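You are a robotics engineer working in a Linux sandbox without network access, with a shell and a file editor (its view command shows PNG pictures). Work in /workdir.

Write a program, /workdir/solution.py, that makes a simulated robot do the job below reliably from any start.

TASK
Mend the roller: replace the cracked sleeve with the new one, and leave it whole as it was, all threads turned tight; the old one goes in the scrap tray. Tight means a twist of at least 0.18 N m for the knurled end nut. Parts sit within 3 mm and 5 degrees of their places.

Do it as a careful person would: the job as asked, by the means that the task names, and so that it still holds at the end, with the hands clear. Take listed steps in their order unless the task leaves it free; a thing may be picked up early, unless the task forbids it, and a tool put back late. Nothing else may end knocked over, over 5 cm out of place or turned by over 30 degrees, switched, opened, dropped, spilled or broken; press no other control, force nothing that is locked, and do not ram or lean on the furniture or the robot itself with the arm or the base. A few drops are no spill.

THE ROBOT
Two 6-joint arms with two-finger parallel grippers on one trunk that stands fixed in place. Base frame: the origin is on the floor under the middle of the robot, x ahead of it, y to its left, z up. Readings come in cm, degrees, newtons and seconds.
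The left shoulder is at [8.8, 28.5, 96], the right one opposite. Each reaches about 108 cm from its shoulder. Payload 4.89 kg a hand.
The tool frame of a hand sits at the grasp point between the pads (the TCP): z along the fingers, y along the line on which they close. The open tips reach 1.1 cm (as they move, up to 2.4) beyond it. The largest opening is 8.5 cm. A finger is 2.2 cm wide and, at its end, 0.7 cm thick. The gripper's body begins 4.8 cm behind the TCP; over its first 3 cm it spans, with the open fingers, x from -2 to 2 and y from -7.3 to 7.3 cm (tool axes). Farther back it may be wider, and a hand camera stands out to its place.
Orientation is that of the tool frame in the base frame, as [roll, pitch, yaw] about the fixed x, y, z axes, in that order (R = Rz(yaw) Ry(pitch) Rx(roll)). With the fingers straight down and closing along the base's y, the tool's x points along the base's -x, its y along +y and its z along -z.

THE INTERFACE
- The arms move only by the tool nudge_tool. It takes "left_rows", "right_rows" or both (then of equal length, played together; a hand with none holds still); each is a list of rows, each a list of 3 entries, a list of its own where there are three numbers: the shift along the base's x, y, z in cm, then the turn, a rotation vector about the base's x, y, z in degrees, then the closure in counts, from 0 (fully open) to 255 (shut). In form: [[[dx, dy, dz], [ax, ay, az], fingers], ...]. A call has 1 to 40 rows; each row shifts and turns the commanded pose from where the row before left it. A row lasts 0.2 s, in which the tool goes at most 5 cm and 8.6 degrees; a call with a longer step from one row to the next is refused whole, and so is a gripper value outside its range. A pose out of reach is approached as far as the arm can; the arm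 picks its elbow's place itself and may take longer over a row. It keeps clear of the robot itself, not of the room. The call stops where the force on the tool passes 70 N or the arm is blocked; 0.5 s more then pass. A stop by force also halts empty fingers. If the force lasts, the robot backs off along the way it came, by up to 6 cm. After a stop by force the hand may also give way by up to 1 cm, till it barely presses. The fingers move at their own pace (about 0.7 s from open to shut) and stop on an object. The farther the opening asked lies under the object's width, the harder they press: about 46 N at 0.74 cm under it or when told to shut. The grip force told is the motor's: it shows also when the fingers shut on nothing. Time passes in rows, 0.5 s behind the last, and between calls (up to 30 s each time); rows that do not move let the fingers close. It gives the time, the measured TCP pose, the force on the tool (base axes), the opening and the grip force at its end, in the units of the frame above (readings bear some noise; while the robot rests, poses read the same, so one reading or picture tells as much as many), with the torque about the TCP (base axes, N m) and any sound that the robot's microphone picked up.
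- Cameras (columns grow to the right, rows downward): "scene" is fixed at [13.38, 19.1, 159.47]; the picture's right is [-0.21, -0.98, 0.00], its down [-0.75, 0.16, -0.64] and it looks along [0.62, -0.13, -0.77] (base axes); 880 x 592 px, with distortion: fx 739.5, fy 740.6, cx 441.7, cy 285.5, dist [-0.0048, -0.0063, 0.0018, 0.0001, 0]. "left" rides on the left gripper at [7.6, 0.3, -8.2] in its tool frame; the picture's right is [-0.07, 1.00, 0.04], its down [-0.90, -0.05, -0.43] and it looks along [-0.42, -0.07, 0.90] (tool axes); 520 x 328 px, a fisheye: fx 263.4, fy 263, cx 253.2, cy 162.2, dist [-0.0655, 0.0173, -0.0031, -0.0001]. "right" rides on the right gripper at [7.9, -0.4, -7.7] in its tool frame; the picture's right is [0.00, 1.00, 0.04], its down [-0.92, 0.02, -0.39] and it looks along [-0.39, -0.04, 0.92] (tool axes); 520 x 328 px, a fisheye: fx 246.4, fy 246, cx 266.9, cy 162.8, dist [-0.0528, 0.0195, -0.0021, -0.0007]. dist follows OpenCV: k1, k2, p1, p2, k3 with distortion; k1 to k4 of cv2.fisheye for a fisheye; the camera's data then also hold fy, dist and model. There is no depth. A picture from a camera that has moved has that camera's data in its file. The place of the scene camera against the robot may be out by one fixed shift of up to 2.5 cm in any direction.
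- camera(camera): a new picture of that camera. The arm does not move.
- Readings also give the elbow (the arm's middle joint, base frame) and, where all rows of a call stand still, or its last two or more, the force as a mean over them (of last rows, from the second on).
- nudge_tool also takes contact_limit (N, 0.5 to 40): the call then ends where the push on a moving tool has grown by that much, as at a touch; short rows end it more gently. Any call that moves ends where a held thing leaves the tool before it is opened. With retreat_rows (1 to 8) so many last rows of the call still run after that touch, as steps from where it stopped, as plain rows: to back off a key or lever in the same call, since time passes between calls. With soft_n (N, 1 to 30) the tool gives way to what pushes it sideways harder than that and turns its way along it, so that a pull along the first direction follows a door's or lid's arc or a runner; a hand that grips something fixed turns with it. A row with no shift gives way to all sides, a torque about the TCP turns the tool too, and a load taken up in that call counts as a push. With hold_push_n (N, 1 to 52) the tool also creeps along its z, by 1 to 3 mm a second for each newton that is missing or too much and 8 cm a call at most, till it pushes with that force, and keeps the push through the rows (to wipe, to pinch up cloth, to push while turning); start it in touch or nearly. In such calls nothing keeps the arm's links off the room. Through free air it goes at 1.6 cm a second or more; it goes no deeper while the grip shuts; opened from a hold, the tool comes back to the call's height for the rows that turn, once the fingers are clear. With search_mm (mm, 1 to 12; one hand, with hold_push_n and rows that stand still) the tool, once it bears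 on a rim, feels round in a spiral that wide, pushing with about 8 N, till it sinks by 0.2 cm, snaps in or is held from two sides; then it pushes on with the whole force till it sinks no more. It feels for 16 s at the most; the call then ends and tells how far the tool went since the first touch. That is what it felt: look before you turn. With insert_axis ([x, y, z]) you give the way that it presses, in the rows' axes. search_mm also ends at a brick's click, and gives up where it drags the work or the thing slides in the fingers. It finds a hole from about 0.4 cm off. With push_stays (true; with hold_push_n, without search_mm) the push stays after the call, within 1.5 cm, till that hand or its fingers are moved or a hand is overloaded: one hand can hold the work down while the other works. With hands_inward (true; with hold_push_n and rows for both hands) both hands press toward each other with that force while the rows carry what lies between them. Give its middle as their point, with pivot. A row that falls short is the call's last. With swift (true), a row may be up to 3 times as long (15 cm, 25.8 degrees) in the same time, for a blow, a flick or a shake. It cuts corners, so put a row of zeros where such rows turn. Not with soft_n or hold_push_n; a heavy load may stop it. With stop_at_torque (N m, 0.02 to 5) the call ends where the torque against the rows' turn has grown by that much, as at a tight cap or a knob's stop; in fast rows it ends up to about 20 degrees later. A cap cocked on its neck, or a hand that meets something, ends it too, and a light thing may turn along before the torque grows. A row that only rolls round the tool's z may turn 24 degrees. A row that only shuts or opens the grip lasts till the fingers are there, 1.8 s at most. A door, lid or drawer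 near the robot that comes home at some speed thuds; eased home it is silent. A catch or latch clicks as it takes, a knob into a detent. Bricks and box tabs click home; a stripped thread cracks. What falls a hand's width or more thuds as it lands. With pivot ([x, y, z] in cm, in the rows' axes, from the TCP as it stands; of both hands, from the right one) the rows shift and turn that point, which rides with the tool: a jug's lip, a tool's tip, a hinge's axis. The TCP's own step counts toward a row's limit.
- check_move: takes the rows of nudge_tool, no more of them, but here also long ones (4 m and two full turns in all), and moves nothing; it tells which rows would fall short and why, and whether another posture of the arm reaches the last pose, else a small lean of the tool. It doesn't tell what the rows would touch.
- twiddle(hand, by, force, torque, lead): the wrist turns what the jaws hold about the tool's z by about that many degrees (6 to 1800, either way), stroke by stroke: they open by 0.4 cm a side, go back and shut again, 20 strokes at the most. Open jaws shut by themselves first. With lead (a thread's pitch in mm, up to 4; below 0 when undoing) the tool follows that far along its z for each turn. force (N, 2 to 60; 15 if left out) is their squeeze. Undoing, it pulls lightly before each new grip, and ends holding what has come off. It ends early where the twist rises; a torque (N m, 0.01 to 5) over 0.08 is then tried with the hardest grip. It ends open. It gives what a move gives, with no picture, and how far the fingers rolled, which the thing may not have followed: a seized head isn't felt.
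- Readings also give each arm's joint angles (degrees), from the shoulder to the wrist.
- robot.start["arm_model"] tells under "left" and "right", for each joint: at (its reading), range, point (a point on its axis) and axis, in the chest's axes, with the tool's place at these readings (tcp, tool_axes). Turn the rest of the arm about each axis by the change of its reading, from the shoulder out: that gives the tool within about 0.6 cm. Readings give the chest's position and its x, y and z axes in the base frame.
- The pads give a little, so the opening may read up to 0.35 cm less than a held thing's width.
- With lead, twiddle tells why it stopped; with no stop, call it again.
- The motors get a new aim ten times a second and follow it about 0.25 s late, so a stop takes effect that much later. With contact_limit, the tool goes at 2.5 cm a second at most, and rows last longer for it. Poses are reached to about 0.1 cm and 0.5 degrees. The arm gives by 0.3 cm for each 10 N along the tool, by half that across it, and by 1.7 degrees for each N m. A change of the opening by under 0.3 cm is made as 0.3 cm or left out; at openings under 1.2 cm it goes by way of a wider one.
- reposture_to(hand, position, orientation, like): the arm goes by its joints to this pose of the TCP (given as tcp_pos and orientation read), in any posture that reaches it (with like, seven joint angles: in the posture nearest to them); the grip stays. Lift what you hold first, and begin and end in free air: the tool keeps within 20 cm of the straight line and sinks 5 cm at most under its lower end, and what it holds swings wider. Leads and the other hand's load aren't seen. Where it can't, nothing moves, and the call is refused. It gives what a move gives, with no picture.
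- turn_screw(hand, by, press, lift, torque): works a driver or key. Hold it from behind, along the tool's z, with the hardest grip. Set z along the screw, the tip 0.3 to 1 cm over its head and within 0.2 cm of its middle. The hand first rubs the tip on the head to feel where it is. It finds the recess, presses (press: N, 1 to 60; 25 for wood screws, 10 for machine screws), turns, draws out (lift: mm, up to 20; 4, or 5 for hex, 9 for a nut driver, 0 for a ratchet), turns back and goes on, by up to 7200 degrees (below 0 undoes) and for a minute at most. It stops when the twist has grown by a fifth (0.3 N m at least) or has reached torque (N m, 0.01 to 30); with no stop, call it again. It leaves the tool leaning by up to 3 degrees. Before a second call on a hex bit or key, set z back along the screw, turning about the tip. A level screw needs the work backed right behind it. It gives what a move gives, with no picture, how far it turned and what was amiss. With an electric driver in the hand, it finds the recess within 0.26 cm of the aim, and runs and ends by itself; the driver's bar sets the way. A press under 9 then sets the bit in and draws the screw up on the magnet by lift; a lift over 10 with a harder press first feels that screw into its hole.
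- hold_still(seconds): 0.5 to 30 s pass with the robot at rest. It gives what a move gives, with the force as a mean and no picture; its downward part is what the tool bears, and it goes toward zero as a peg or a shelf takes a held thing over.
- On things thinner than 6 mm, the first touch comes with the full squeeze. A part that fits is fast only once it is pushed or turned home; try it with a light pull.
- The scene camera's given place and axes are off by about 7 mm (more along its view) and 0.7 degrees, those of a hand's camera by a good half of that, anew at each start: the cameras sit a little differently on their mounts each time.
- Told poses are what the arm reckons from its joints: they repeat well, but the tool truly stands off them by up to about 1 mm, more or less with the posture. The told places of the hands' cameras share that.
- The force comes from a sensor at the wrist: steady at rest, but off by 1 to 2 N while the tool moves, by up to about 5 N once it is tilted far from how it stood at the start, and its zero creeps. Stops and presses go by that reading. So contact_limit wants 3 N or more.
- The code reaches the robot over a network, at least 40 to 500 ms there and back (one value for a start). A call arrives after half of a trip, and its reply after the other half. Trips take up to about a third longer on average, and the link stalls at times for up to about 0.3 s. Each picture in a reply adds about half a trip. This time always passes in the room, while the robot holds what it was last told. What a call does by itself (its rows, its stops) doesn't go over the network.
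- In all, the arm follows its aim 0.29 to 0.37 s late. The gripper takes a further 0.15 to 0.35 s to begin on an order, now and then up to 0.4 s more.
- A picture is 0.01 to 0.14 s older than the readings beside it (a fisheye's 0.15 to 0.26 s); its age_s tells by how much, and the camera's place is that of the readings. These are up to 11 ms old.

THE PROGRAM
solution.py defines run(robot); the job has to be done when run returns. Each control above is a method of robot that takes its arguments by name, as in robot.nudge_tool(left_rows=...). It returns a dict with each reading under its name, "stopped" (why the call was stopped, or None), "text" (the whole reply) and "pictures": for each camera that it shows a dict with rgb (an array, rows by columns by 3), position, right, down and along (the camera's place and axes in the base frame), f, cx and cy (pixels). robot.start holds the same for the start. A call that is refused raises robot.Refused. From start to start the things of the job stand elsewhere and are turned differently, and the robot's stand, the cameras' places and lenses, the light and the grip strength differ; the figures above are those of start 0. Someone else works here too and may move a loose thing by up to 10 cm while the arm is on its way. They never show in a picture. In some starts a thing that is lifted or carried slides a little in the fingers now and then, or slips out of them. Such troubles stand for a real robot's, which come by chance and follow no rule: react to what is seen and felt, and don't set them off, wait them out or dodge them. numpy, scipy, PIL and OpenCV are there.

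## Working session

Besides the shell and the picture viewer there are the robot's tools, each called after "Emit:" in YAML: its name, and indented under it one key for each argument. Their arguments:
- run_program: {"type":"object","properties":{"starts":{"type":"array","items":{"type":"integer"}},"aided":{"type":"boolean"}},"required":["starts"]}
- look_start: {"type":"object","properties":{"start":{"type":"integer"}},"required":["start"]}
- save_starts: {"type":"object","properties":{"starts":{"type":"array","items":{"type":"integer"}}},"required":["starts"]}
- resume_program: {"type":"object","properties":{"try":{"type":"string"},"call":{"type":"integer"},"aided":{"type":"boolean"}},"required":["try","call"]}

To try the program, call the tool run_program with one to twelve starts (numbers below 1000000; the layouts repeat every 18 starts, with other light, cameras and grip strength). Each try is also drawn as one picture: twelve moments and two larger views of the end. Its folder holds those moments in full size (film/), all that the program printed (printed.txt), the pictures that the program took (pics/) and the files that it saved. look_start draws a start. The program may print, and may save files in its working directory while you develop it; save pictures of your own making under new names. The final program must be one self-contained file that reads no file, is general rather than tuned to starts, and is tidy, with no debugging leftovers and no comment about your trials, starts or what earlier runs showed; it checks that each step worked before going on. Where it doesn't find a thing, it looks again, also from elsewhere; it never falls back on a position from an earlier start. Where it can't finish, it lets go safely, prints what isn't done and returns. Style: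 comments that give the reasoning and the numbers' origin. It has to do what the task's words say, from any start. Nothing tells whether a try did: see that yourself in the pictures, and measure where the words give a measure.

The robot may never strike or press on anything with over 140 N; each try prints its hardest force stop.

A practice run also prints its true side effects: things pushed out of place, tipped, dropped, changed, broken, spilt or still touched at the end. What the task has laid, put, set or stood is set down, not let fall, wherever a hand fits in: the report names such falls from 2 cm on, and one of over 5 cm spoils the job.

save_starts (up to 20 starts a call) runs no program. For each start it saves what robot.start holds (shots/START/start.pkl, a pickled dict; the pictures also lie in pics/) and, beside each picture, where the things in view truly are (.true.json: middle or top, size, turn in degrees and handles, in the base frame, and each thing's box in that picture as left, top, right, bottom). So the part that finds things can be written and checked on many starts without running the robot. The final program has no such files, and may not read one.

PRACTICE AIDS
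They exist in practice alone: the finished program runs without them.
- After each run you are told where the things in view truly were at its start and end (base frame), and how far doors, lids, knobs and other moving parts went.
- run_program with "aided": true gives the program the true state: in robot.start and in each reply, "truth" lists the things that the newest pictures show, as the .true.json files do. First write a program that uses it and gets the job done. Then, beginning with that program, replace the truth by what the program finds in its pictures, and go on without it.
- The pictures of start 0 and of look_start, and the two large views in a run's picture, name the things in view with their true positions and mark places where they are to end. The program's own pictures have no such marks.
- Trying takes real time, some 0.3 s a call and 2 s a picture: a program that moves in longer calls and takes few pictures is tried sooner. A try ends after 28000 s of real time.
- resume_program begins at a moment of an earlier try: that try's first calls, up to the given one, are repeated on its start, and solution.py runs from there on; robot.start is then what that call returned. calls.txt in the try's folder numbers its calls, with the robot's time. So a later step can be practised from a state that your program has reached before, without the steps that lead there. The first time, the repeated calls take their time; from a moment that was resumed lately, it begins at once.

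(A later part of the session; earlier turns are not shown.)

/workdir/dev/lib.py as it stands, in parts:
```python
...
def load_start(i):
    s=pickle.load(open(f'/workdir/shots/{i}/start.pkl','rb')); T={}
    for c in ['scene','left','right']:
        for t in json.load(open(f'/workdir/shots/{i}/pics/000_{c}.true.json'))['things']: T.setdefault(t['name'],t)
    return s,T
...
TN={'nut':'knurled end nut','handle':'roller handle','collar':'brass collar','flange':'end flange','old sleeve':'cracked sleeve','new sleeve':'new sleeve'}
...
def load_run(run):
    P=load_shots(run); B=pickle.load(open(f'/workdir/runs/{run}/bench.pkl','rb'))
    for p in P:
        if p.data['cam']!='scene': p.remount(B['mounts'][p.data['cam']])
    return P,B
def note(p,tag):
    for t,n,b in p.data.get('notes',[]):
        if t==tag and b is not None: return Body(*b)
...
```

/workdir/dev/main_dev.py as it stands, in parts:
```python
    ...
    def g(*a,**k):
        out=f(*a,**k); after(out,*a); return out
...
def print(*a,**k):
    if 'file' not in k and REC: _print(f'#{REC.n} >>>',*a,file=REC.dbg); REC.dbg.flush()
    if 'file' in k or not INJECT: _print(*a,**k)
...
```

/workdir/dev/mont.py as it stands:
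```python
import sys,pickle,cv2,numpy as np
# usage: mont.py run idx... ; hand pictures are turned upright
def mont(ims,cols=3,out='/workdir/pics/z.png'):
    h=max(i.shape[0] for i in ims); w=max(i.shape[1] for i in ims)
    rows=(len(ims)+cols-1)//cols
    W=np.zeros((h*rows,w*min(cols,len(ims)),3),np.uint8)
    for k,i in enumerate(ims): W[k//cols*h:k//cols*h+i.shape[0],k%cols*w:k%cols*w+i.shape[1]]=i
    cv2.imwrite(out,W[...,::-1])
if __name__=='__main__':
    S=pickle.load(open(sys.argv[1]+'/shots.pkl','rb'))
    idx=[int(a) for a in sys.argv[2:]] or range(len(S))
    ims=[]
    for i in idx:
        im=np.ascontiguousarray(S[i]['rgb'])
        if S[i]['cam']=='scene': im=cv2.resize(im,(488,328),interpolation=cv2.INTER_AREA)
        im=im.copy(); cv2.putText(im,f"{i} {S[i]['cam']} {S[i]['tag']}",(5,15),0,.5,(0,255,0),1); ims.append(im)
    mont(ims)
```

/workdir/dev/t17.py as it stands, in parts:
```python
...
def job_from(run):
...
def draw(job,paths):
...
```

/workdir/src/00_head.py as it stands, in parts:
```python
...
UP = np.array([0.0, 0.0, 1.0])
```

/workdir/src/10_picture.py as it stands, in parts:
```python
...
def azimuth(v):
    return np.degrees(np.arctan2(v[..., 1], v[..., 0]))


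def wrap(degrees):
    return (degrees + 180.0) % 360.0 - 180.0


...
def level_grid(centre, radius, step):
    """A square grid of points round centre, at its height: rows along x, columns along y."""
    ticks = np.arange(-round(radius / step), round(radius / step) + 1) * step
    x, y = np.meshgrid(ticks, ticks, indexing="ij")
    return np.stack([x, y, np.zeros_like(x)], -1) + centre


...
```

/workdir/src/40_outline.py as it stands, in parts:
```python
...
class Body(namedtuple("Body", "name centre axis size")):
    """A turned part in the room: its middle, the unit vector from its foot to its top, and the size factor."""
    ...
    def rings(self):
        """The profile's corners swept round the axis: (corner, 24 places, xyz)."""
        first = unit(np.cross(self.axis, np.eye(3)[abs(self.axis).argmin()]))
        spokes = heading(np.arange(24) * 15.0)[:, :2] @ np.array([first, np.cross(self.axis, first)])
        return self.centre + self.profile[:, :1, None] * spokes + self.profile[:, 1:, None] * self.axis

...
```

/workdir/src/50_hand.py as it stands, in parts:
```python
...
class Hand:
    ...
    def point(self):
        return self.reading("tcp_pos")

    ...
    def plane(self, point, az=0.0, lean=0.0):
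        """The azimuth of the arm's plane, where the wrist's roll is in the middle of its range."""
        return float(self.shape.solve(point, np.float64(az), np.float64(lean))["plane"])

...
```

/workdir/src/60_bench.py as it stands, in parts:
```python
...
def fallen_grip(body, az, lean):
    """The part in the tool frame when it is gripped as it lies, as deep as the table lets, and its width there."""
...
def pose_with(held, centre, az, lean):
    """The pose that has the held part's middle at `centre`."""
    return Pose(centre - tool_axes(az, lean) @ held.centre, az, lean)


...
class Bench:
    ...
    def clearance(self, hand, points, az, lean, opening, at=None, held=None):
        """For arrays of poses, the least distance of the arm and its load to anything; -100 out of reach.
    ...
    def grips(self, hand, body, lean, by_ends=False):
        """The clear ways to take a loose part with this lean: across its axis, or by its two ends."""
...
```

```bash
cd /workdir/runs/016_start9; sed -n '205,214p;231,252p;278,286p' log.txt | cut -c1-290; grep -n "held handle" dbg.txt
```

```text
205 488.5 camera right shot 58
206 493.3 nudge r 15 [ 12.69  -0.54 -18.94]  [77.46, 3.42, 81.43] [180.0, -0.1, -141.6] F [-1.0, 0.6, -0.7] T [-0.11, -0.15, 0.0] w 4.4 0.0 
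207 493.3 camera right shot 59
208 495.2 nudge r 1 [ 0.    0.02 -1.  ]  [77.46, 3.41, 80.39] [180.0, -0.1, -141.6] F [-0.8, 0.5, -0.4] T [-0.1, -0.14, 0.02] w 4.4 0.1 
209 498.7 nudge r 13 [ 0.    0.   -4.48] {'contact_limit': 4.0} [77.48, 3.46, 76.03] [180.0, -0.1, -141.6] F [-0.6, 0.2, -0.5] T [-0.06, -0.11, 0.0] w 4.4 0.0 
210 500.4 nudge r 1 [0 0 0]  [77.48, 3.46, 76.03] [180.0, 0.0, -141.6] F [-0.5, 0.4, -0.6] T [-0.11, -0.1, 0.01] w 2.48 28.0 
211 502.0 nudge r 3 [0. 0. 4.]  [77.47, 3.45, 79.96] [180.0, -0.1, -141.6] F [0.0, 0.4, -1.0] T [-0.07, -0.02, -0.01] w 2.48 27.6 
212 504.3 nudge r 25 [-12.68   0.45  21.49]  [77.46, 3.45, 82.99] [-179.9, 0.0, -165.9] F [-0.2, 0.4, -1.2] T [-0.1, -0.05, 0.0] w 1.89 0.1 stopped in row 6 (right hand): the held thing left the tool; the commanded pose is now the measured one
213 505.8 nudge r 1 [0 0 0]  [77.47, 3.45, 83.0] [-179.9, 0.0, -165.8] F [-0.4, 0.2, -1.2] T [-0.09, -0.08, -0.01] w 2.89 0.1 
214 507.1 nudge r 2 [0.   0.   2.98]  [77.46, 3.45, 85.99] [-179.9, 0.1, -165.8] F [-0.7, 0.4, -1.1] T [-0.09, -0.12, -0.01] w 2.89 0.1 
231 546.4 nudge r 10 [ 0.42 -0.5  -4.45]  [77.49, 6.54, 79.37] [180.0, 25.3, -91.9] F [-0.9, 0.0, -0.5] T [0.0, -0.14, -0.04] w 4.51 0.0 
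232 546.4 camera right shot 68
233 548.3 nudge r 1 [-0.02  0.02 -1.  ]  [77.5, 6.66, 78.37] [180.0, 25.3, -91.8] F [-0.9, 0.0, -0.7] T [0.02, -0.15, -0.04] w 4.51 0.0 
234 550.8 nudge r 8 [ 0.    0.   -2.85] {'contact_limit': 4.0} [77.5, 6.65, 75.49] [180.0, 25.3, -91.8] F [-0.9, -0.2, -1.0] T [0.04, -0.13, -0.04] w 4.51 0.0 
235 553.1 nudge r 1 [0 0 0]  [77.5, 6.66, 75.62] [-179.9, 25.1, -91.7] F [-0.7, 0.8, 2.1] T [0.0, -0.08, -0.04] w 2.51 21.8 
236 554.6 nudge r 3 [0. 0. 4.]  [77.48, 6.63, 79.5] [-179.9, 24.9, -91.7] F [-1.1, 0.2, -1.4] T [0.04, -0.16, -0.08] w 2.51 22.1 
237 561.0 nudge r 27 [-27.15   5.34  -0.55]  [50.38, 12.0, 79.0] [179.9, -64.9, -66.8] F [-1.4, 0.6, -1.3] T [-0.25, -0.2, 0.09] w 2.51 21.7 
238 561.0 camera right shot 69
239 565.4 nudge r 16 [ 0.    0.   -4.69] {'contact_limit': 4.0} [50.42, 11.97, 75.61] [180.0, -64.8, -66.8] F [-0.7, 0.4, -0.4] T [-0.23, -0.13, 0.04] w 2.51 22.3 stopped in row 14 (right hand): the force on the tool changed by as much as was asked; the commanded pose now 
240 566.9 nudge r 1 [0 0 0]  [50.42, 11.97, 75.61] [180.0, -64.8, -66.8] F [-0.8, 0.4, -0.8] T [-0.22, -0.13, 0.02] w 4.32 0.0 
241 568.6 nudge r 4 [0.  0.  5.9]  [50.37, 12.01, 81.53] [180.0, -64.8, -66.8] F [-1.1, 0.3, -1.5] T [-0.3, -0.22, 0.06] w 4.32 0.0 
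242 568.6 camera right shot 70
243 573.0 nudge r 13 [ 0.64 -1.22  0.  ]  [50.99, 10.87, 81.55] [179.7, -0.1, -141.9] F [-0.9, 0.1, -1.1] T [-0.03, -0.15, -0.02] w 4.32 0.1 
244 573.0 camera right shot 71
245 574.9 nudge r 1 [ 0.   -0.05 -1.  ]  [51.04, 10.81, 80.53] [179.8, -0.2, -141.8] F [-1.4, 0.4, -1.1] T [-0.11, -0.21, -0.01] w 4.32 0.0 
246 578.4 nudge r 13 [ 0.    0.   -4.48] {'contact_limit': 4.0} [51.02, 10.82, 76.15] [179.8, -0.2, -141.8] F [-0.7, 0.7, -1.0] T [-0.13, -0.13, 0.02] w 4.32 0.0 
247 580.1 nudge r 1 [0 0 0]  [51.01, 10.82, 76.17] [179.8, -0.2, -141.8] F [-1.0, 0.6, -1.2] T [-0.1, -0.18, 0.02] w 2.51 28.2 
248 581.7 nudge r 3 [0. 0. 4.]  [51.0, 10.81, 80.08] [179.8, -0.2, -141.8] F [-0.9, 0.2, -1.7] T [-0.06, -0.14, -0.02] w 2.51 28.8 
249 584.4 nudge r 23 [13.88 -6.71 21.45]  [63.22, 15.32, 83.1] [-179.8, -0.4, 176.4] F [-0.6, 0.3, -1.0] T [-0.09, -0.08, -0.01] w 1.92 0.1 stopped in row 8 (right hand): the held thing left the tool; the commanded pose is now the measured one
250 585.9 nudge r 1 [0 0 0]  [63.22, 15.33, 83.12] [-179.8, -0.4, 176.4] F [-0.9, 0.3, -1.0] T [-0.08, -0.12, -0.01] w 2.92 0.2 
251 587.2 nudge r 2 [0.   0.   2.87]  [63.24, 15.33, 85.9] [-179.8, -0.4, 176.4] F [-1.0, 0.5, -1.6] T [-0.1, -0.15, 0.0] w 2.92 0.0 
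252 590.2 nudge r 10 [ 0.   0.  14.4]  [63.23, 15.33, 100.29] [-179.8, -0.4, 176.4] F [-0.4, 0.5, -1.4] T [-0.08, -0.1, -0.01] w 2.92 0.0 
278 646.2 nudge r 27 [ 0.16 -0.06 -2.52]  [57.65, 13.44, 81.54] [-179.9, 0.1, -173.1] F [-0.3, 0.2, -0.9] T [-0.03, -0.06, -0.03] w 4.48 0.2 
279 646.2 camera right shot 82
280 648.1 nudge r 1 [ 0.03 -0.   -1.  ]  [57.76, 13.46, 80.53] [-179.9, 0.2, -173.1] F [-0.6, 0.2, -0.9] T [-0.06, -0.11, 0.02] w 4.48 0.0 
281 651.6 nudge r 13 [ 0.    0.   -4.48] {'contact_limit': 4.0} [57.73, 13.43, 76.17] [-179.9, 0.1, -173.1] F [-0.5, 0.2, -0.9] T [-0.07, -0.09, 0.01] w 4.48 0.1 
282 653.9 nudge r 1 [0 0 0]  [57.73, 13.42, 76.16] [-179.9, 0.2, -173.1] F [-0.5, 0.4, -0.6] T [-0.07, -0.11, 0.01] w 2.43 21.9 
283 655.4 nudge r 3 [0. 0. 4.]  [57.78, 13.45, 80.14] [-179.9, 0.2, -173.1] F [-0.9, 0.5, -1.5] T [-0.1, -0.13, -0.02] w 2.43 22.2 
284 659.6 nudge r 18 [ 6.92 -9.33 21.53]  [65.77, 10.71, 101.65] [179.9, 0.4, -179.6] F [-0.5, -0.2, -1.5] T [0.0, -0.08, -0.01] w 1.92 0.0 stopped in row 16 (right hand): the held thing left the tool; the commanded pose is now the measured one
285 660.7 nudge r 1 [0. 0. 0.]  [65.77, 10.7, 101.65] [-180.0, 0.4, -179.5] F [-0.4, 0.3, -0.9] T [-0.08, -0.07, -0.01] w 1.92 0.1 
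286 662.3 nudge r 3 [-1.08 -6.73 -1.28]  [64.7, 3.98, 100.35] [180.0, 0.1, 162.9] F [-0.8, 0.2, -1.4] T [-0.06, -0.11, 0.01] w 5.32 0.0 
14:#79 t198 s18 held handle err [ 0.03 -0.   -0.05] tilt 0/0 
15:#81 t205 s19 held handle err [ 0.   -0.07 -0.  ] tilt 0/0 
69:#238 t561 s69 held handle err [-0.07  0.02  0.04] tilt 0/180 
```

```bash
cd /workdir; cat src/10_picture.py src/30_spot.py src/35_calib.py
```

```text
# --------------------------------------------------------------------------- pictures


def unit(v):
    return v / np.maximum(np.linalg.norm(v, axis=-1, keepdims=True), 1e-12)


def heading(degrees):
    """Level unit vector(s) at an azimuth."""
    a = np.radians(degrees)
    return np.stack([np.cos(a), np.sin(a), np.zeros_like(a)], -1)


def azimuth(v):
    return np.degrees(np.arctan2(v[..., 1], v[..., 0]))


def wrap(degrees):
    return (degrees + 180.0) % 360.0 - 180.0


def at_height(point, z):
    return np.array([point[0], point[1], z], float)


def level_distance(a, b):
    return np.linalg.norm((a - b)[..., :2], axis=-1)


def level_grid(centre, radius, step):
    """A square grid of points round centre, at its height: rows along x, columns along y."""
    ticks = np.arange(-round(radius / step), round(radius / step) + 1) * step
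    x, y = np.meshgrid(ticks, ticks, indexing="ij")
    return np.stack([x, y, np.zeros_like(x)], -1) + centre


def sample(image, pixels):
    """Bilinear values of an image at an array of (column, row) pairs of any shape."""
    flat = np.asarray(pixels, np.float32).reshape(-1, 2)
    # cv2.remap takes maps of under 32767 a side, so the list is folded into a block.
    block = np.pad(flat, ((0, 256 - len(flat) % 256), (0, 0))).reshape(-1, 256, 2)
    values = cv2.remap(image, block, None, cv2.INTER_LINEAR, borderMode=cv2.BORDER_REPLICATE)
    return values.reshape(-1, *image.shape[2:])[:len(flat)].reshape(*pixels.shape[:-1], *image.shape[2:])


def ramp(value, low, high):
    return np.clip((value - low) / (high - low), 0.0, 1.0)


class Picture:
    """One camera picture with its lens, its place, and the fingers that hide part of it."""

    def __init__(self, data, tool=None):
        self.data = data
        self.rgb = np.asarray(data["rgb"], np.uint8)
        self.tool = tool  # (TCP, tool axes, opening) of the hand that carries the camera
        self.told_position = np.array(data["position"], float)
        self.told_axes = Rotation.from_matrix([data["right"], data["down"], data["along"]]).as_matrix()
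        self.focal = np.array([data["f"], data.get("fy", data["f"])])
        self.middle = np.array([data["cx"], data["cy"]])
        self.dist = np.array(data.get("dist", np.zeros(5)), float)
        self.fisheye = data.get("model") == "fisheye"
        self.remount(np.zeros(6))

    def remount(self, mount):
        """Apply the mount's error: a shift (cm) and a turn (radians) in the camera's own axes."""
        self.position = self.told_position + mount[:3] @ self.told_axes
        self.axes = Rotation.from_rotvec(mount[3:]).as_matrix() @ self.told_axes
        self.__dict__.pop("open_view", None)

    def project(self, points):
        q = (points - self.position) @ self.axes.T
        d = self.dist
        if self.fisheye:
            r = np.hypot(q[..., 0], q[..., 1]) + 1e-9
            angle = np.arctan2(r, q[..., 2])
            a2 = np.minimum(angle, 1.4) ** 2  # the lens polynomial folds back outside the view
            xy = q[..., :2] * (angle * (1 + a2 * (d[0] + a2 * (d[1] + a2 * (d[2] + a2 * d[3])))) / r)[..., None]
        else:
            xy = q[..., :2] / np.maximum(q[..., 2:], 1e-3)
            x, y = np.clip(xy[..., 0], -1, 1), np.clip(xy[..., 1], -1, 1)
            r2 = x * x + y * y
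            xy = xy * (1 + r2 * (d[0] + r2 * (d[1] + r2 * d[4])))[..., None] + np.stack(
                [2 * d[2] * x * y + d[3] * (r2 + 2 * x * x), d[2] * (r2 + 2 * y * y) + 2 * d[3] * x * y], -1)
        return xy * self.focal + self.middle

    def bearings(self, pixels):
        """Unit rays, in the camera's axes, through pixels."""
        xy = ((pixels - self.middle) / self.focal).reshape(-1, 1, 2)
        undistort = cv2.fisheye.undistortPoints if self.fisheye else cv2.undistortPoints
        xy = undistort(xy, np.eye(3), self.dist).reshape(-1, 2)
        return unit(np.c_[xy, np.ones(len(xy))])

    @cached_property
    def open_view(self):
        """1 where a pixel shows the room: not the frame's edge, the fisheye's dark rim or the own fingers."""
        rows, columns = self.rgb.shape[:2]
        mask = np.zeros((rows, columns), np.uint8)
        mask[2:-2, 2:-2] = 1
        if self.fisheye:
            v, u = np.mgrid[:rows, :columns]
            mask[np.hypot(u - self.middle[0], v - self.middle[1]) > 0.48 * columns] = 0
        if self.tool is not None:
            tcp, axes, opening = self.tool
            for corners in finger_blocks(opening):
                outline = self.project(tcp + corners @ axes.T).round().astype(np.int32)
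                cv2.fillConvexPoly(mask, cv2.convexHull(outline), 0)
        return mask.astype(np.float32)

    def shows(self, pixels):
        return sample(self.open_view, pixels) > 0.99

    @cached_property
    def smooth(self):
        """The picture with its grain calmed, for edge finding."""
        return cv2.GaussianBlur(self.rgb.astype(np.float32), (0, 0), 0.6)

    @cached_property
    def edges(self):
        """For each pixel and each of 12 directions of the normal: +0.65 on a clear edge, -0.35 on none, 0 if hidden."""
        down, right = np.gradient(self.smooth, axis=(0, 1))
        change = np.stack([np.linalg.norm(right * x + down * y, axis=-1) for x, y, _ in heading(np.arange(12) * 15.0)], -1)
        # What changes along the line too is grain or another thing's edge.
        clear = np.sqrt(ramp(change - np.roll(change, 6, -1), 2, 25))
        return ((clear - 0.35) * self.open_view[..., None]).astype(np.float32)

    @cached_property
    def colours(self):
        """How much each pixel belongs (0 to 1) to each colour that the job's things have."""
        # The colour cast is taken from the bright, nearly grey pixels: the table and the leaflet.
        pixels = self.smooth[::4, ::4].reshape(-1, 3) + 1
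        pixels = pixels[pixels.min(1) > 70]
        cast = np.ones(3, np.float32)
        for tolerance in (0.3, 0.15, 0.08):
            even = pixels / cast
            grey = pixels[np.ptp(even, axis=1) < tolerance * even.max(1)]
            if len(grey) > 50:
                cast = np.median(grey / grey.mean(1, keepdims=True), 0)
        hue, sat, value = cv2.split(cv2.cvtColor(self.smooth / cast / 255, cv2.COLOR_RGB2HSV))

        def band(middle, half_width, least_sat):
            return (ramp(-abs(wrap(hue - middle)), -half_width - 6, -half_width)
                    * ramp(sat, least_sat - 0.15, least_sat) * ramp(value, 0.08, 0.16))

        return {"blue": band(218, 24, 0.45), "bright blue": band(218, 24, 0.65), "red": band(0, 16, 0.5),
                "wood": band(24, 16, 0.55), "pale wood": band(24, 16, 0.35), "brass": band(46, 12, 0.45),
                "black": ramp(-value, -0.42, -0.28) * ramp(-sat * value, -0.14, -0.07),
                "grey": ramp(-sat, -0.18, -0.10) * ramp(value, 0.2, 0.3)}


# --------------------------------------------------------------------------- finding things roughly

# Colour patterns of the standing things: (colour, weight, points), each point as (sideways, toward the
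# camera, up) in cm from the thing's foot. A negative weight marks where that colour must end.
ROLLER_PATTERN = [
    ("blue", 1, [(0, 1.5, 2), (-3, 1, 0.5), (3, 1, 0.5), (0, 3.2, 0.5)]),
    ("wood", 1, [(s, 1.8, z) for s in (-1.3, 1.3) for z in (8, 10, 12)]),
    ("wood", 1, [(0, 1.1, 17.5), (0, 1.1, 19.3)]),
    ("wood", -1, [(s, 0, z) for s in (-3.6, 3.6) for z in (8, 12)]),
    ("blue", -1, [(-7.5, 0, 0), (7.5, 0, 0), (0, 7.5, 0)])]
SLEEVE_PATTERN = [
    ("bright blue", 1, [(s, 1.6, z) for s in (-1.6, 0, 1.6) for z in (1, 4, 6.5)] + [(-1.6, -1, 7.7), (1.6, -1, 7.7)]),
    ("blue", -1, [(s, 0, z) for s in (-3.3, 3.3) for z in (0.5, 4, 7.5)] + [(0, 3.6, 0), (0, -3.8, 7.7)])]
TRAY_PATTERN = [
    ("red", 1, [(*heading(a)[:2] * r, 1.5) for a in range(0, 360, 45) for r in (2.5, 4.8)]),
    ("grey", 1, [(*heading(a)[:2] * 11, 1.5) for a in range(0, 360, 30)])]


def pattern_map(picture, pattern, feet):
    """How well (0 to 1) the picture shows the pattern standing at each foot point; NaN where it is hidden."""
    toward = unit((picture.position - feet) * (1, 1, 0))
    frame = np.stack([np.cross(UP, toward), toward, np.broadcast_to(UP, toward.shape)], -2)
    score = np.ones(feet.shape[:-1])
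    for colour, weight, points in pattern:
        pixels = picture.project(feet[..., None, :] + np.array(points, float) @ frame)
        shown = picture.shows(pixels)
        share = (sample(picture.colours[colour], pixels) * shown).sum(-1) / np.maximum(shown.sum(-1), 1)
        score *= np.where(shown.mean(-1) >= 0.5, 0.1 + 0.9 * share, np.nan) if weight > 0 else 1 - 0.9 * share
    return score


def spot(pictures, pattern, centre, radius, step=0.8):
    """The foot point within a square round centre that the pictures agree on best, and its score."""
    feet = level_grid(centre, radius, step)
    maps = np.array([pattern_map(picture, pattern, feet) for picture in pictures])
    seen = np.isfinite(maps).sum(0)
    # A place that only few of the pictures show counts less: a drawing can fool one view, but not several.
    score = np.nansum(maps, 0) / np.maximum(seen, min(2, len(pictures)))
    best = np.unravel_index(ndimage.gaussian_filter(score, 0.6 / step).argmax(), score.shape)
    return feet[best], score[best]


# --------------------------------------------------------------------------- a hand camera's mount


class Matches:
    """Spots that pairs of pictures from one hand camera have in common."""

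    def __init__(self, pictures):
        self.pictures = pictures
        sift = cv2.SIFT_create(1200, contrastThreshold=0.012, enable_precise_upscale=True)
        found = []
        for picture in pictures:
            # 12 px of margin: the fingers' outline is itself off by the mount's error.
            mask = cv2.erode(picture.open_view.astype(np.uint8), np.ones((25, 25), np.uint8))
            keys, looks = sift.detectAndCompute(cv2.cvtColor(picture.rgb, cv2.COLOR_RGB2GRAY), mask)
            found.append((picture.bearings(np.array([k.pt for k in keys])), unit(np.sqrt(looks))))
        views, bearings = [], []
        for i, j in itertools.combinations(range(len(pictures)), 2):
            a, b = found[i][0] @ pictures[i].axes, found[j][0] @ pictures[j].axes
            baseline = pictures[j].position - pictures[i].position
            # Only spots whose rays nearly meet are compared; 1.2 cm and 0.03 rad cover the mount's error.
            miss = abs(unit(np.cross(a, baseline)) @ b.T)
            distance = np.sqrt(np.maximum(2 - 2 * found[i][1] @ found[j][1].T, 0))
            distance[miss > 0.03 + min(1.2 / np.linalg.norm(baseline), 0.05)] = 2
            best, (first, second) = distance.argmin(1), np.partition(distance, 1, axis=1)[:, :2].T
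            good = np.flatnonzero((first < np.minimum(0.8 * second, 0.5))
                                  & (distance.argmin(0)[best] == np.arange(len(a))))
            views += [(i, j)] * len(good)
            bearings.append(np.stack([found[i][0][good], found[j][0][best[good]]], 1))
        self.views, self.bearings = np.array(views), np.concatenate(bearings)

    def meet(self):
        """Where each pair of rays passes closest, by how many pixels they miss, and the sine between them."""
        origins = np.array([p.position for p in self.pictures])[self.views]
        rays = np.einsum("nki,nkij->nkj", self.bearings, np.array([p.axes for p in self.pictures])[self.views])
        baseline = origins[:, 1] - origins[:, 0]
        normal = np.cross(rays[:, 0], rays[:, 1])
        spans = np.cross(baseline[:, None], rays)
        miss = np.sum(normal * baseline, 1) / np.sqrt(np.sum(spans ** 2, (1, 2))) * self.pictures[0].focal[0]
        depth = np.sum(spans[:, 1] * normal, 1) / np.sum(normal ** 2 + 1e-12, 1)
        return origins[:, 0] + depth[:, None] * rays[:, 0], miss, np.linalg.norm(normal, axis=1) * np.sign(depth)

    def remount(self, mount):
        for picture in self.pictures:
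            picture.remount(mount)

    def misses(self, mount):
        """The rays' misses with this mount, and the mount against its stated spread (0.3 cm, 0.4 degrees)."""
        self.remount(mount)
        return np.r_[self.meet()[1], 0.1 * mount / MOUNT_SPREAD]

    def best_mount(self):
        mount = np.zeros(6)
        for tolerance in (3.0, 1.0, 0.4):
            mount = least_squares(self.misses, mount, loss="cauchy", f_scale=tolerance, x_scale=MOUNT_SPREAD).x
        self.remount(mount)
        return mount

    def cloud(self):
        """The well measured spots, in the base frame."""
        points, miss, sine = self.meet()
        return points[(abs(miss) < 0.7) & (sine > 0.12)]


MOUNT_SPREAD = np.array([0.3] * 3 + [np.radians(0.4)] * 3)
```

```bash
cd /workdir; cat src/40_outline.py src/45_room.py
```

```text
# --------------------------------------------------------------------------- the parts and their outlines

# Every part is a turned shape: (radius, height) corners in cm from its foot up, at the size at which the
# roller stands 23 cm high. They are measured in close pictures; the size of a start is one fitted factor.
# A third entry marks a corner that shows as a line even where it is not the outline.
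SLEEVE_PROFILE = [(0.55, 0, 1), (0.93, 0, 1), (2.4, 0, 1), (2.49, 0.12), (2.49, 7.88), (2.4, 8.0, 1),
                  (0.93, 8.0, 1), (0.55, 8.0, 1)]
PROFILES = {
    "socket": [(1.85, 0.6), (1.85, 3.6)],
    "shoulder": [(2.2, 6.1), (2.2, 6.5), (2.1, 6.6)],
    "shaft": [(0.5, 6.6), (0.5, 21.2), (0.4, 21.3), (0.4, 22.5), (0.32, 22.6)],
    "old sleeve": SLEEVE_PROFILE,
    "new sleeve": SLEEVE_PROFILE,
    "flange": [(0.55, 0, 1), (2.1, 0, 1), (2.16, 0.08), (2.17, 0.44), (2.14, 0.5, 1), (1.07, 0.5, 1), (1.1, 1.22),
               (1.02, 1.3, 1), (0.55, 1.3, 1)],
    "collar": [(0.57, 0, 1), (0.94, 0, 1), (1.0, 0.08), (1.0, 0.82), (0.94, 0.9, 1), (0.57, 0.9, 1)],
    "handle": [(0.56, 0, 1), (1.08, 0, 1), (1.27, 1.1), (1.32, 2.25), (1.27, 3.4), (1.08, 4.5, 1), (0.56, 4.5, 1)],
    "nut": [(0.45, 0, 1), (1.19, 0), (1.3, 0.12), (1.3, 1.4), (1.09, 1.7, 1)],
}
ONE_WAY_UP = ("flange", "nut")  # the other parts are alike at both ends
# The height of each part's foot over the table in the whole roller, and of the spindle's tip.
SEATS = {"old sleeve": 6.6, "new sleeve": 6.6, "flange": 14.6, "collar": 15.9, "handle": 16.8, "nut": 21.3}
TIP_HEIGHT, ROLLER_HEIGHT = 22.6, 23.0


class Body(namedtuple("Body", "name centre axis size")):
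    """A turned part in the room: its middle, the unit vector from its foot to its top, and the size factor."""

    @classmethod
    def standing(cls, name, foot, size):
        profile = PROFILES[name]
        return cls(name, foot + UP * size * (profile[0][1] + profile[-1][1]) / 2, UP, size)

    @property
    def profile(self):
        """(radius, height over the middle) of the corners, closed through the axis at both ends."""
        corners = np.array([corner[:2] for corner in PROFILES[self.name]])
        corners = np.array([(0, corners[0, 1]), *corners, (0, corners[-1, 1])])
        return self.size * (corners - (0, (corners[0, 1] + corners[-1, 1]) / 2))

    @property
    def radius(self):
        return self.profile[:, 0].max()

    @property
    def length(self):
        return 2 * self.profile[-1, 1]

    @property
    def lowest(self):
        return self.rings()[..., 2].min()

    @property
    def highest(self):
        return self.rings()[..., 2].max()

    def at(self, height):
        """The point on the axis at a nominal height over the foot."""
        return self.centre + self.axis * (height * self.size - self.length / 2)

    def moved(self, shift, turn=(0, 0, 0)):
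        return self._replace(centre=self.centre + shift, axis=Rotation.from_rotvec(turn).apply(self.axis))

    def rings(self):
        """The profile's corners swept round the axis: (corner, 24 places, xyz)."""
        first = unit(np.cross(self.axis, np.eye(3)[abs(self.axis).argmin()]))
        spokes = heading(np.arange(24) * 15.0)[:, :2] @ np.array([first, np.cross(self.axis, first)])
        return self.centre + self.profile[:, :1, None] * spokes + self.profile[:, 1:, None] * self.axis

    def surface(self):
        """Points on the surface, at most 1 cm apart along it."""
        rings = self.rings()
        return np.concatenate([np.linspace(a, b, 2 + int(np.linalg.norm(b[0] - a[0])))[1:, ::2].reshape(-1, 3)
                               for a, b in zip(rings, rings[1:])])

    def silhouette(self, picture):
        mask = np.zeros(picture.rgb.shape[:2], np.uint8)
        rings = picture.project(self.rings()).round().astype(np.int32)
        for a, b in zip(rings, rings[1:]):
            cv2.fillConvexPoly(mask, cv2.convexHull(np.concatenate([a, b])), 1)
        return mask

    def hides(self, points, eye):
        """Which points lie behind this body, tried at 20 places where each sight line passes the body."""
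        sight, start = unit(eye - points), points - self.centre
        across = sight - np.outer(sight @ self.axis, self.axis)
        sine = np.maximum(np.linalg.norm(across, axis=1), 1e-3)
        cosine = np.where(abs(sight @ self.axis) < 1e-3, 1e-3, sight @ self.axis)
        nearest, level = -np.sum(start * across, 1) / sine ** 2, -(start @ self.axis) / cosine
        enter = np.maximum(np.maximum(nearest - self.radius / sine, level - self.length / 2 / abs(cosine)), 0)
        leave = np.minimum(nearest + self.radius / sine, level + self.length / 2 / abs(cosine))
        probes = start + np.linspace(enter, np.maximum(leave, enter), 22)[1:-1, :, None] * sight
        height = probes @ self.axis
        radii, heights = self.profile.T
        inside = np.sqrt(np.maximum(np.sum(probes ** 2, -1) - height ** 2, 0)) < np.interp(height, heights, radii) - 0.03
        return inside.any(0) & (leave > enter + 0.05)

    def outline(self, eye, spacing):
        """Points, about `spacing` cm apart, and tangents of the lines that the body shows to an eye."""
        eye_height = (eye - self.centre) @ self.axis
        front = eye - self.centre - eye_height * self.axis
        eye_radius, front = np.linalg.norm(front), unit(front)
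        side = np.cross(self.axis, front)
        corners = self.profile
        edges = np.diff(corners, axis=0)
        normals = unit(edges[:, ::-1] * (1, -1))
        points, tangents = [], []

        def facing(k, angle):
            """The sine of the angle at which the eye sees the k-th face."""
            return (normals[k, 0] * (eye_radius * np.cos(angle) - corners[k, 0])
                    + normals[k, 1] * (eye_height - corners[k, 1])) / np.hypot(eye_radius, eye_height)

        for k, marked in enumerate(PROFILES[self.name], 1):
            radius, height = corners[k]
            angle = np.linspace(0, 2 * np.pi, max(12, int(2 * np.pi * radius / spacing)), endpoint=False)
            below, above = facing(k - 1, angle), facing(k, angle)
            border = (below * above < 0) & (normals[k - 1] @ edges[k] < 0)
            # Lines on an end face run together when it is seen at under 10 degrees.
            line = (len(marked) > 2) & ((below if height < 0 else above) > 0.17)
            angle = angle[border | line, None]
            points.append(radius * (np.cos(angle) * front + np.sin(angle) * side) + height * self.axis)
            tangents.append(np.cos(angle) * side - np.sin(angle) * front)
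            if normals[k, 0] > 0.3:  # a wall: its two limbs, where it turns away from the eye
                cosine = (radius - normals[k, 1] / normals[k, 0] * (eye_height - height)) / (eye_radius + 1e-9)
                count = round(np.linalg.norm(edges[k]) / spacing) if abs(cosine) < 1 else 0
                along = corners[k] + (np.arange(count)[:, None] + 0.5) / max(count, 1) * edges[k]
                for sign in (-1, 1):
                    frame = np.array([cosine * front + sign * np.sqrt(abs(1 - cosine ** 2)) * side, self.axis])
                    points.append(along @ frame)
                    tangents.append(np.tile(unit(edges[k]) @ frame, (count, 1)))
        return self.centre + np.concatenate(points), np.concatenate(tangents)


def visible_outline(picture, body, others=()):
    """The body's outline points that no body hides from the camera, and their unit normals in the picture."""
    spacing = 2.5 * np.linalg.norm(body.centre - picture.position) / picture.focal[0]  # a point every 2.5 px
    points, tangents = body.outline(picture.position, spacing)
    shown = ~np.any([other.hides(points, picture.position) for other in (body, *others)], axis=0)
    points, tangents = points[shown], tangents[shown]
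    along = unit(picture.project(points + 0.01 * tangents) - picture.project(points))
    return points, along[:, ::-1] * (1, -1)


def contrast(picture, pixels, normals):
    """The change of colour across a pixel's width along the normals."""
    a, b = sample(picture.smooth, pixels - normals / 2), sample(picture.smooth, pixels + normals / 2)
    return np.linalg.norm(a - b, axis=-1)


def find_edges(picture, pixels, normals, reach):
    """For each pixel the offset, within `reach` px along its normal, of the best edge, and a weight."""
    offsets = np.arange(-reach - 0.5, reach + 0.6, 0.5)
    strength = contrast(picture, pixels[:, None] + offsets[:, None] * normals[:, None], normals[:, None])
    before, here, after = strength[:, :-2], strength[:, 1:-1], strength[:, 2:]
    # Of two edges the nearer wins, unless the other is much stronger.
    rank = ((here >= before) & (here > after)) * np.sqrt(here) * np.exp(-0.7 * (offsets[1:-1] / reach) ** 2)
    best = (np.arange(len(pixels)), rank.argmax(1))
    before, here, after = before[best], here[best], after[best]
    fine = 0.25 * (after - before) / np.maximum(2 * here - before - after, 1e-6)
    return offsets[1:-1][best[1]] + np.clip(fine, -0.25, 0.25), ramp(here, 4, 14) * (rank[best] > 0)


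def carried(points, old, new):
    """Points on a body, after it has moved, turned or changed its size."""
    turn = np.cross(old.axis, new.axis)
    offsets = (points - old.centre) * (new.size / old.size)
    swing = np.cross(turn, offsets)
    return new.centre + offsets + swing + np.cross(turn, swing) / (1 + old.axis @ new.axis)


Fit = namedtuple("Fit", "values bodies support")


def fit_outlines(pictures, build, spread, others=(), reaches=(5, 3, 2), start=None, extra=None):
    """Fit the numbers from which build() makes bodies, so that their outlines lie on the pictures' edges.

    `spread` is how far each number may plausibly be from 0, and `extra` gives more residuals. The support
    is the share of the outline that has an edge within a pixel of it, or within 4 % of the body's radius.
    """
    spread = np.array(spread, float)
    values = np.zeros(len(spread)) if start is None else np.array(start, float)
    support = 0.0
    for reach in reaches:
        bodies, sights = build(values), []
        for picture, (k, body) in itertools.product(pictures, enumerate(bodies)):
            points, normals = visible_outline(picture, body, [*bodies[:k], *bodies[k + 1:], *others])
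            shown = picture.shows(picture.project(points))
            if shown.any():
                points, normals = points[shown], normals[shown]
                pixels = picture.project(points)
                offsets, weights = find_edges(picture, pixels, normals, reach)
                sights.append((picture, k, points, normals, pixels + offsets[:, None] * normals, weights))
        if sum(len(sight[2]) for sight in sights) < 15:
            return Fit(values, bodies, 0.0)
        weights = np.concatenate([sight[-1] for sight in sights])

        def gaps(trial):
            now = build(trial)
            return np.concatenate([np.sum((picture.project(carried(points, bodies[k], now[k])) - edges) * normals, 1)
                                   for picture, k, points, normals, edges, _ in sights]
                                  + ([extra(trial)] if extra else []))

        # One linear model a round is enough; the reweighting (Cauchy) drops edges of other things.
        steps = np.diag(spread * 1e-3)
        ahead = np.array([gaps(values + step) for step in steps])
        gap = left = gaps(values)
        slope = (ahead - gap).T / 1e-3
        trust = np.r_[weights, np.ones(len(gap) - len(weights))]
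        for tolerance in reach * np.array([0.8, 0.5, 0.35, 0.25, 0.25]):
            weighted = slope.T * (trust / (1 + (left / tolerance) ** 2))
            change = np.linalg.solve(weighted @ slope + np.eye(len(values)), -weighted @ gap - values / spread)
            left = gap + slope @ change
        values = values + change * spread
        radii = np.concatenate([bodies[k].radius * picture.focal[0] / np.linalg.norm(points - picture.position, axis=1)
                                for picture, k, points, *_ in sights])
        support = float(np.mean(weights * (abs(left[:len(weights)]) < np.maximum(0.04 * radii, 1))))
    return Fit(values, build(values), support)


def roller_bodies(foot, size, stack):
    """The stand's socket, the spindle and the parts named in `stack`, each in its seat."""
    return [Body.standing(name, foot + UP * size * SEATS.get(name, 0), size)
            for name in ("socket", "shoulder", "shaft", *stack)]


# --------------------------------------------------------------------------- the table and what stands on it

MAP_RADIUS, MAP_STEP = 45.0, 0.3
PLATE_HEIGHT, TRAY_FLOOR = 0.5, 0.4


def view_past(picture, bodies):
    """1 where a pixel is hidden neither by the hand nor by the bodies."""
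    mask = picture.open_view.copy()
    for body in bodies:
        mask[cv2.dilate(body.silhouette(picture), np.ones((7, 7), np.uint8)) > 0] = 0
    return mask


def table_view(picture, grid, bodies):
    """The picture laid onto a level grid (10 brighter, so that ratios stay calm in the dark), and where it shows."""
    pixels = picture.project(grid)
    return sample(picture.smooth, pixels) + 10, sample(view_past(picture, bodies), pixels) > 0.99


def bare_table(pictures, foot, bodies):
    """Grid points of bare table, each with its distance to the nearest thing."""
    grid = level_grid(foot, MAP_RADIUS, MAP_STEP)
    distance = np.linalg.norm(grid - foot, axis=-1)
    ring = (distance > 7.5) & (distance < 11)  # just outside the stand's 9 cm plate there is table
    votes, seen = np.zeros(distance.shape), np.zeros(distance.shape)
    for picture in pictures:
        colour, shown = table_view(picture, grid, bodies)
        if (shown & ring).sum() > 100:
            ratio = np.log(colour / np.median(colour[shown & ring], 0))
            votes += shown & (np.ptp(ratio, axis=-1) < 0.09) & (abs(ratio.mean(-1)) < 0.4)
            seen += shown
    bare = ndimage.binary_opening((seen >= 2) & (votes >= 0.6 * seen), iterations=3)
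    labels, _ = ndimage.label(bare)
    bare = labels == np.bincount(labels[ring & bare], minlength=2)[1:].argmax() + 1
    if not bare.any():
        raise Trouble("no bare table is seen round the stand")
    every_cm = np.zeros(bare.shape, bool)
    every_cm[::4, ::4] = bare[::4, ::4]
    return grid[every_cm], ndimage.distance_transform_edt(bare)[every_cm] * MAP_STEP


def standing_things(cloud, foot, bodies):
    """Points that outline whatever else rises from the table near the roller, above all the leaflet."""
    height, distance = cloud[:, 2] - foot[2], level_distance(cloud, foot)
    keep = (height > 1.2) & (height < 50) & (distance < 65)
    for body in bodies:
        keep &= level_distance(cloud, body.centre) > 7
    cloud = cloud[keep]
    if len(cloud) < 20:
        return np.zeros((0, 3))
    # False matches lie alone; true spots are found again by several pairs of pictures.
    cloud = cloud[cKDTree(cloud).query(cloud, 5)[0][:, -1] < 2.0]
    # The leaflet has spots only where it is printed, so its whole board (up to 45 by 30 cm) is filled in
    # on the steep plane with the most spots. Width that was not seen may lie at either end.
    high = cloud[cloud[:, 2] > foot[2] + 3.5]
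    if len(high) < 20:
        return cloud
    trios = high[np.random.default_rng(0).integers(len(high), size=(600, 3))]
    normals = unit(np.cross(trios[:, 1] - trios[:, 0], trios[:, 2] - trios[:, 0]))
    on_plane = abs(normals @ high.T - np.sum(normals * trios[:, 0], 1, keepdims=True)) < 0.7
    board = high[on_plane[np.argmax(on_plane.sum(1) * (abs(abs(normals[:, 2]) - 0.45) < 0.3))]]
    middle = board.mean(0)
    normal = np.linalg.svd(board - middle, full_matrices=False)[2][2]
    along = unit(np.cross(UP, normal))
    slope = np.cross(normal, along)
    ends = np.percentile((board - middle) @ along, (0.5, 99.5))
    ends += np.clip(42 - np.ptp(ends), 3, 12) * np.array([-1, 1])
    rises = (np.linspace(0, 30, 21) + foot[2] - middle[2]) / slope[2]
    filled = middle + np.linspace(*ends, 31)[:, None, None] * along + rises[:, None] * slope
    return np.concatenate([cloud, filled.reshape(-1, 3)])


def find_tray(pictures, near, radius):
    """The middle of the red tray on the table and the points of its rim, or None."""
    middle, score = spot(pictures, TRAY_PATTERN, near, radius, 1.2)
    if score < 0.3:
        return None
    # Half way up its 3 cm wall, the near foot and the far rim stand out equally far in any view.
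    grid = level_grid(middle + 1.5 * UP, 13, MAP_STEP)
    red, seen = np.zeros(grid.shape[:2]), np.zeros(grid.shape[:2])
    for picture in pictures:
        pixels = picture.project(grid)
        red += sample(picture.colours["red"], pixels) * picture.shows(pixels)
        seen += picture.shows(pixels)
    labels, count = ndimage.label(ndimage.binary_opening(red > 0.55 * np.maximum(seen, 1)))
    if not count:
        return None
    points = grid[labels == np.bincount(labels.ravel())[1:].argmax() + 1]
    corners = np.c_[cv2.boxPoints(cv2.minAreaRect(points[:, :2].astype(np.float32))), np.full(4, near[2] + 3)]
    rim = np.linspace(corners, np.roll(corners, -1, 0), 12, endpoint=False, axis=1).reshape(-1, 3)
    return at_height(corners.mean(0), near[2]), rim


def changed_places(before, gone, after, bodies, part, radius=MAP_RADIUS):
    """Places where `part`, which stands at the map's middle, may have appeared: the plainest first.

    The pictures before and after are from the same poses; `gone` and `bodies` are the parts known in each.
    """
    height = (part.radius + part.length / 2) / 2  # between its middle standing and lying
    grid = level_grid(part.at(0) + height * UP, radius, MAP_STEP)
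    changes = []
    for first, second in zip(before, after):
        (old, old_shown), (new, shown) = table_view(first, grid, gone), table_view(second, grid, bodies)
        new = new * np.median(old[shown] / new[shown], 0)
        old[~old_shown] = np.median(old[shown & (np.linalg.norm(grid - part.centre, axis=-1) < 20)], 0)
        # A colour that was there within a cell's width is no change: edges do not repeat exactly.
        excess = np.maximum(new / ndimage.maximum_filter(old, (3, 3, 1)), ndimage.minimum_filter(old, (3, 3, 1)) / new)
        change = ramp(excess.max(-1), 1.08, 1.3) * (0.3 + 0.7 * sample(part_colour(second, part.name), second.project(grid)))
        changes.append(np.where(shown, ndimage.gaussian_filter(change * shown, 0.6 * part.radius / MAP_STEP), np.nan))
    seen = np.isfinite(changes).sum(0)
    score = np.exp(np.nansum(np.log(np.array(changes) + 0.01), 0) / np.maximum(seen, 1)) * np.minimum(seen, 2) / 2
    peaks = (score == ndimage.maximum_filter(score, round(4 / MAP_STEP))) & (score > 0.04)
    return list(grid[peaks][np.argsort(-score[peaks])] - height * UP)
```

```bash
cd /workdir/dev; cat > t18.py <<'E'
from t17 import *
job=job_from('016_start9'); b=job.bench; P,B=load_run('016_start9')
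T=P[-1].data['truth']; b.stack=B['stack']; b.loose={}
for n in ('nut','old sleeve'): b.loose[n]=Body(n,np.array(T[TN[n]]['centre']),UP,b.size)
body=b.loose['handle']=note(P[92],'recognise'); print(body, b.foot, b.tray, b.loose)
for hand in job.hands:
  for lean in (0.,-25,25,-50,40,45,-60):
    for ends in (0,1):
      out=[]
      for az in azimuth(body.axis)+90*ends+np.array([0,180]):
        held,w=fallen_grip(body,az,lean); pl=hand.plane(body.centre); az=pl+wrap(az-pl)
        p=pose_with(held,body.centre,az,lean); op=min(np.ptp(held.rings()[...,1])+1.8,8.5)
        out.append(b.clearance(hand,p.point[None],np.array([az]),np.array([lean]),op,'handle')[0].round(1))
      print(hand.side,lean,ends,out,len(b.grips(hand,body,lean,ends)))
im=draw(job,[]); g=level_grid(b.foot,36,0.18); im=np.ascontiguousarray(im[::-1,::-1])
px=lambda q:tuple(((q-g[0,0])[1::-1]/0.18).round().astype(int))
for q in b.fixed: cv2.circle(im,px(q),1,(255,0,0) if q[2]>b.foot[2]+5 else (0,200,0),-1)
cv2.circle(im,px(body.centre),6,(0,0,0),2)
mont([cv2.resize(im[::-1,::-1],(592,592)),P[-2].rgb],2)
E
python3 t18.py
```

```text
Body(name='handle', centre=array([72.06, 24.71, 74.2 ]), axis=array([0.49, 0.87, 0.  ]), size=np.float64(0.9911939355097615)) [64.69  3.98 72.97] [ 83.62 -17.56  72.97] {'nut': Body(name='nut', centre=array([61.7, 14.1, 73.8]), axis=array([0., 0., 1.]), size=np.float64(0.9911939355097615)), 'old sleeve': Body(name='old sleeve', centre=array([ 83.8, -17.3,  77.4]), axis=array([0., 0., 1.]), size=np.float64(0.9911939355097615)), 'handle': Body(name='handle', centre=array([72.06, 24.71, 74.2 ]), axis=array([0.49, 0.87, 0.  ]), size=np.float64(0.9911939355097615))}
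right 0.0 0 [np.float64(-100.0), np.float64(-100.0)] 0
right 0.0 1 [np.float64(-100.0), np.float64(-100.0)] 0
right -25 0 [np.float64(-100.0), np.float64(-3.4)] 0
right -25 1 [np.float64(-100.0), np.float64(-100.0)] 0
right 25 0 [np.float64(-3.4), np.float64(-100.0)] 0
right 25 1 [np.float64(-100.0), np.float64(-100.0)] 0
right -50 0 [np.float64(-100.0), np.float64(-1.5)] 0
right -50 1 [np.float64(-1.2), np.float64(-100.0)] 0
right 40 0 [np.float64(-1.4), np.float64(-100.0)] 0
right 40 1 [np.float64(-100.0), np.float64(-1.9)] 0
right 45 0 [np.float64(-1.2), np.float64(-100.0)] 0
right 45 1 [np.float64(-100.0), np.float64(-2.7)] 0
right -60 0 [np.float64(-100.0), np.float64(-2.9)] 0
right -60 1 [np.float64(-100.0), np.float64(-100.0)] 0
left 0.0 0 [np.float64(-2.3), np.float64(-2.3)] 0
left 0.0 1 [np.float64(-2.2), np.float64(-2.1)] 0
left -25 0 [np.float64(-3.8), np.float64(-1.5)] 0
left -25 1 [np.float64(-3.4), np.float64(-3.8)] 0
left 25 0 [np.float64(-1.5), np.float64(-3.8)] 0
left 25 1 [np.float64(-3.8), np.float64(-3.4)] 0
left -50 0 [np.float64(-1.5), np.float64(-1.0)] 0
left -50 1 [np.float64(-1.2), np.float64(-3.5)] 0
left 40 0 [np.float64(-1.3), np.float64(-2.4)] 0
left 40 1 [np.float64(-3.4), np.float64(-1.9)] 0
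left 45 0 [np.float64(-1.2), np.float64(-1.2)] 0
left 45 1 [np.float64(-3.6), np.float64(-2.7)] 0
left -60 0 [np.float64(0.0), np.float64(-2.9)] 0
left -60 1 [np.float64(-1.2), np.float64(-100.0)] 0
```

View /workdir/pics/z.png

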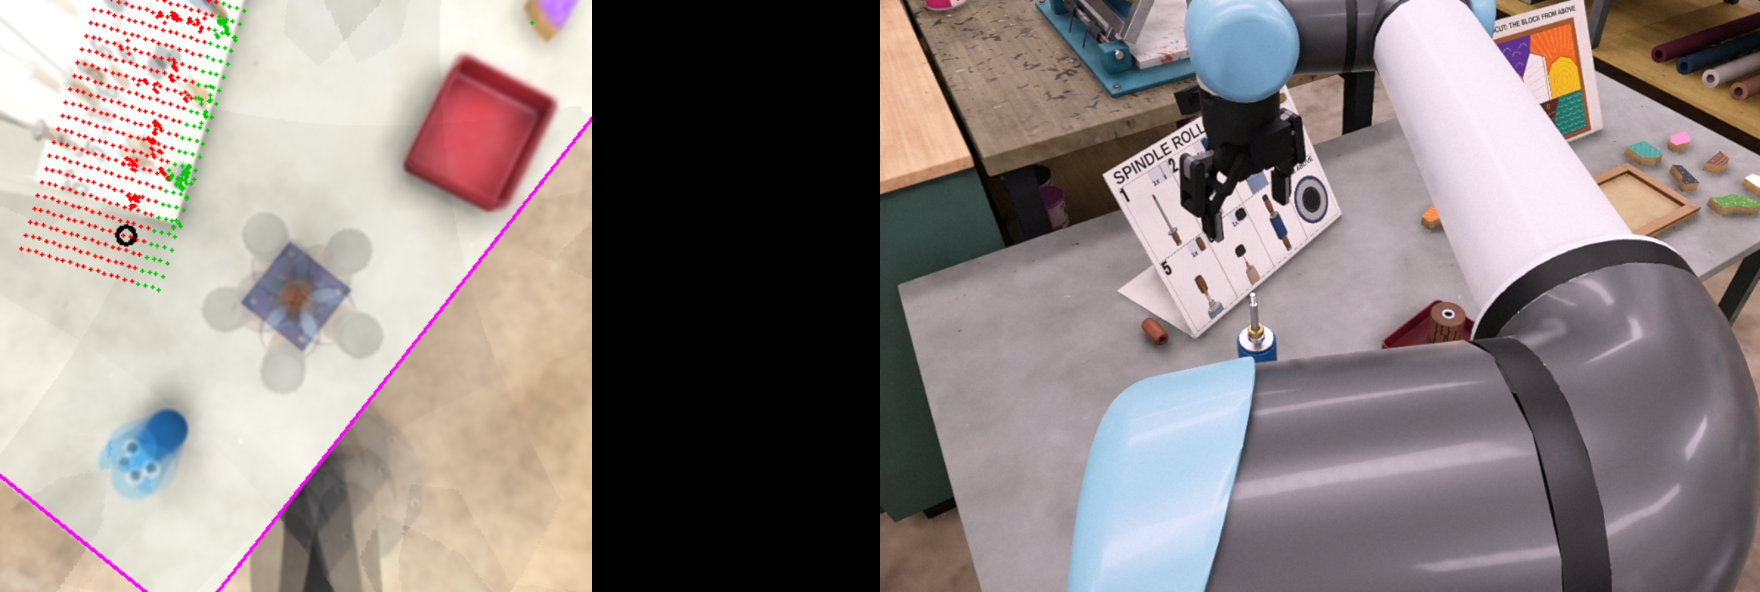

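```bash
cd /workdir/dev; cat > t19.py <<'E'
from lib import *
for i in range(18):
    s,T=load_start(i); l=T.get('leaflet'); r=T['roller spindle']['centre']
    print(i,l and {k:v for k,v in l.items() if k not in('name','box')},r[:2],[n for n in T if n not in TN.values() and n not in('leaflet','scrap tray','roller spindle')])
E
python3 t19.py | cut -c1-260; ls ../runs | tr '\n' ' '; ls ../runs/*/bench.pkl | tr '\n' ' '
```

```text
0 {'centre': [74.9, 36.5, 86.7], 'size': [44.5, 20.4, 28.1], 'yaw': -39.0, 'tilt': 0, 'foot_top_z': [72.7, 100.8]} [67.3, 9.4] ['scrap']
002_start0 003_start0 005_start12 005_start15 005_start2 005_start29 005_start8 005_start9 006_start0 006_start12 006_start15 006_start8 007_start15 007_start2 007_start29 007_start9 008_start9 009_start9 010_start15 011_start0 011_start12 011_start3 011_start8 012_start0 012_start12 012_start3 012_start8 013_start0 013_start12 013_start3 013_start8 014_start0 014_start12 014_start3 014_start8 015_start0 015_start1 015_start12 015_start9 016_start0 016_start1 016_start12 016_start9 ../runs/006_start0/bench.pkl ../runs/006_start12/bench.pkl ../runs/006_start15/bench.pkl ../runs/006_start8/bench.pkl ../runs/007_start15/bench.pkl ../runs/007_start2/bench.pkl ../runs/007_start29/bench.pkl ../runs/007_start9/bench.pkl ../runs/011_start0/bench.pkl ../runs/011_start12/bench.pkl ../runs/011_start3/bench.pkl ../runs/011_start8/bench.pkl ../runs/012_start0/bench.pkl ../runs/012_start12/bench.pkl ../runs/012_start3/bench.pkl ../runs/012_start8/bench.pkl ../runs/013_start0/bench.pkl ../runs/013_start12/bench.pkl ../runs/013_start3/bench.pkl ../runs/013_start8/bench.pkl ../runs/014_start0/bench.pkl ../runs/014_start12/bench.pkl ../runs/014_start3/bench.pkl ../runs/014_start8/bench.pkl ../runs/015_start0/bench.pkl ../runs/015_start1/bench.pkl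 ../runs/015_start12/bench.pkl ../runs/015_start9/bench.pkl ../runs/016_start0/bench.pkl ../runs/016_start1/bench.pkl ../runs/016_start12/bench.pkl ../runs/016_start9/bench.pkl Traceback (most recent call last):
  File "/workdir/dev/t19.py", line 3, in <module>
    s,T=load_start(i); l=T.get('leaflet'); r=T['roller spindle']['centre']
                                             ~^^^^^^^^^^^^^^^^^^
KeyError: 'roller spindle'
```

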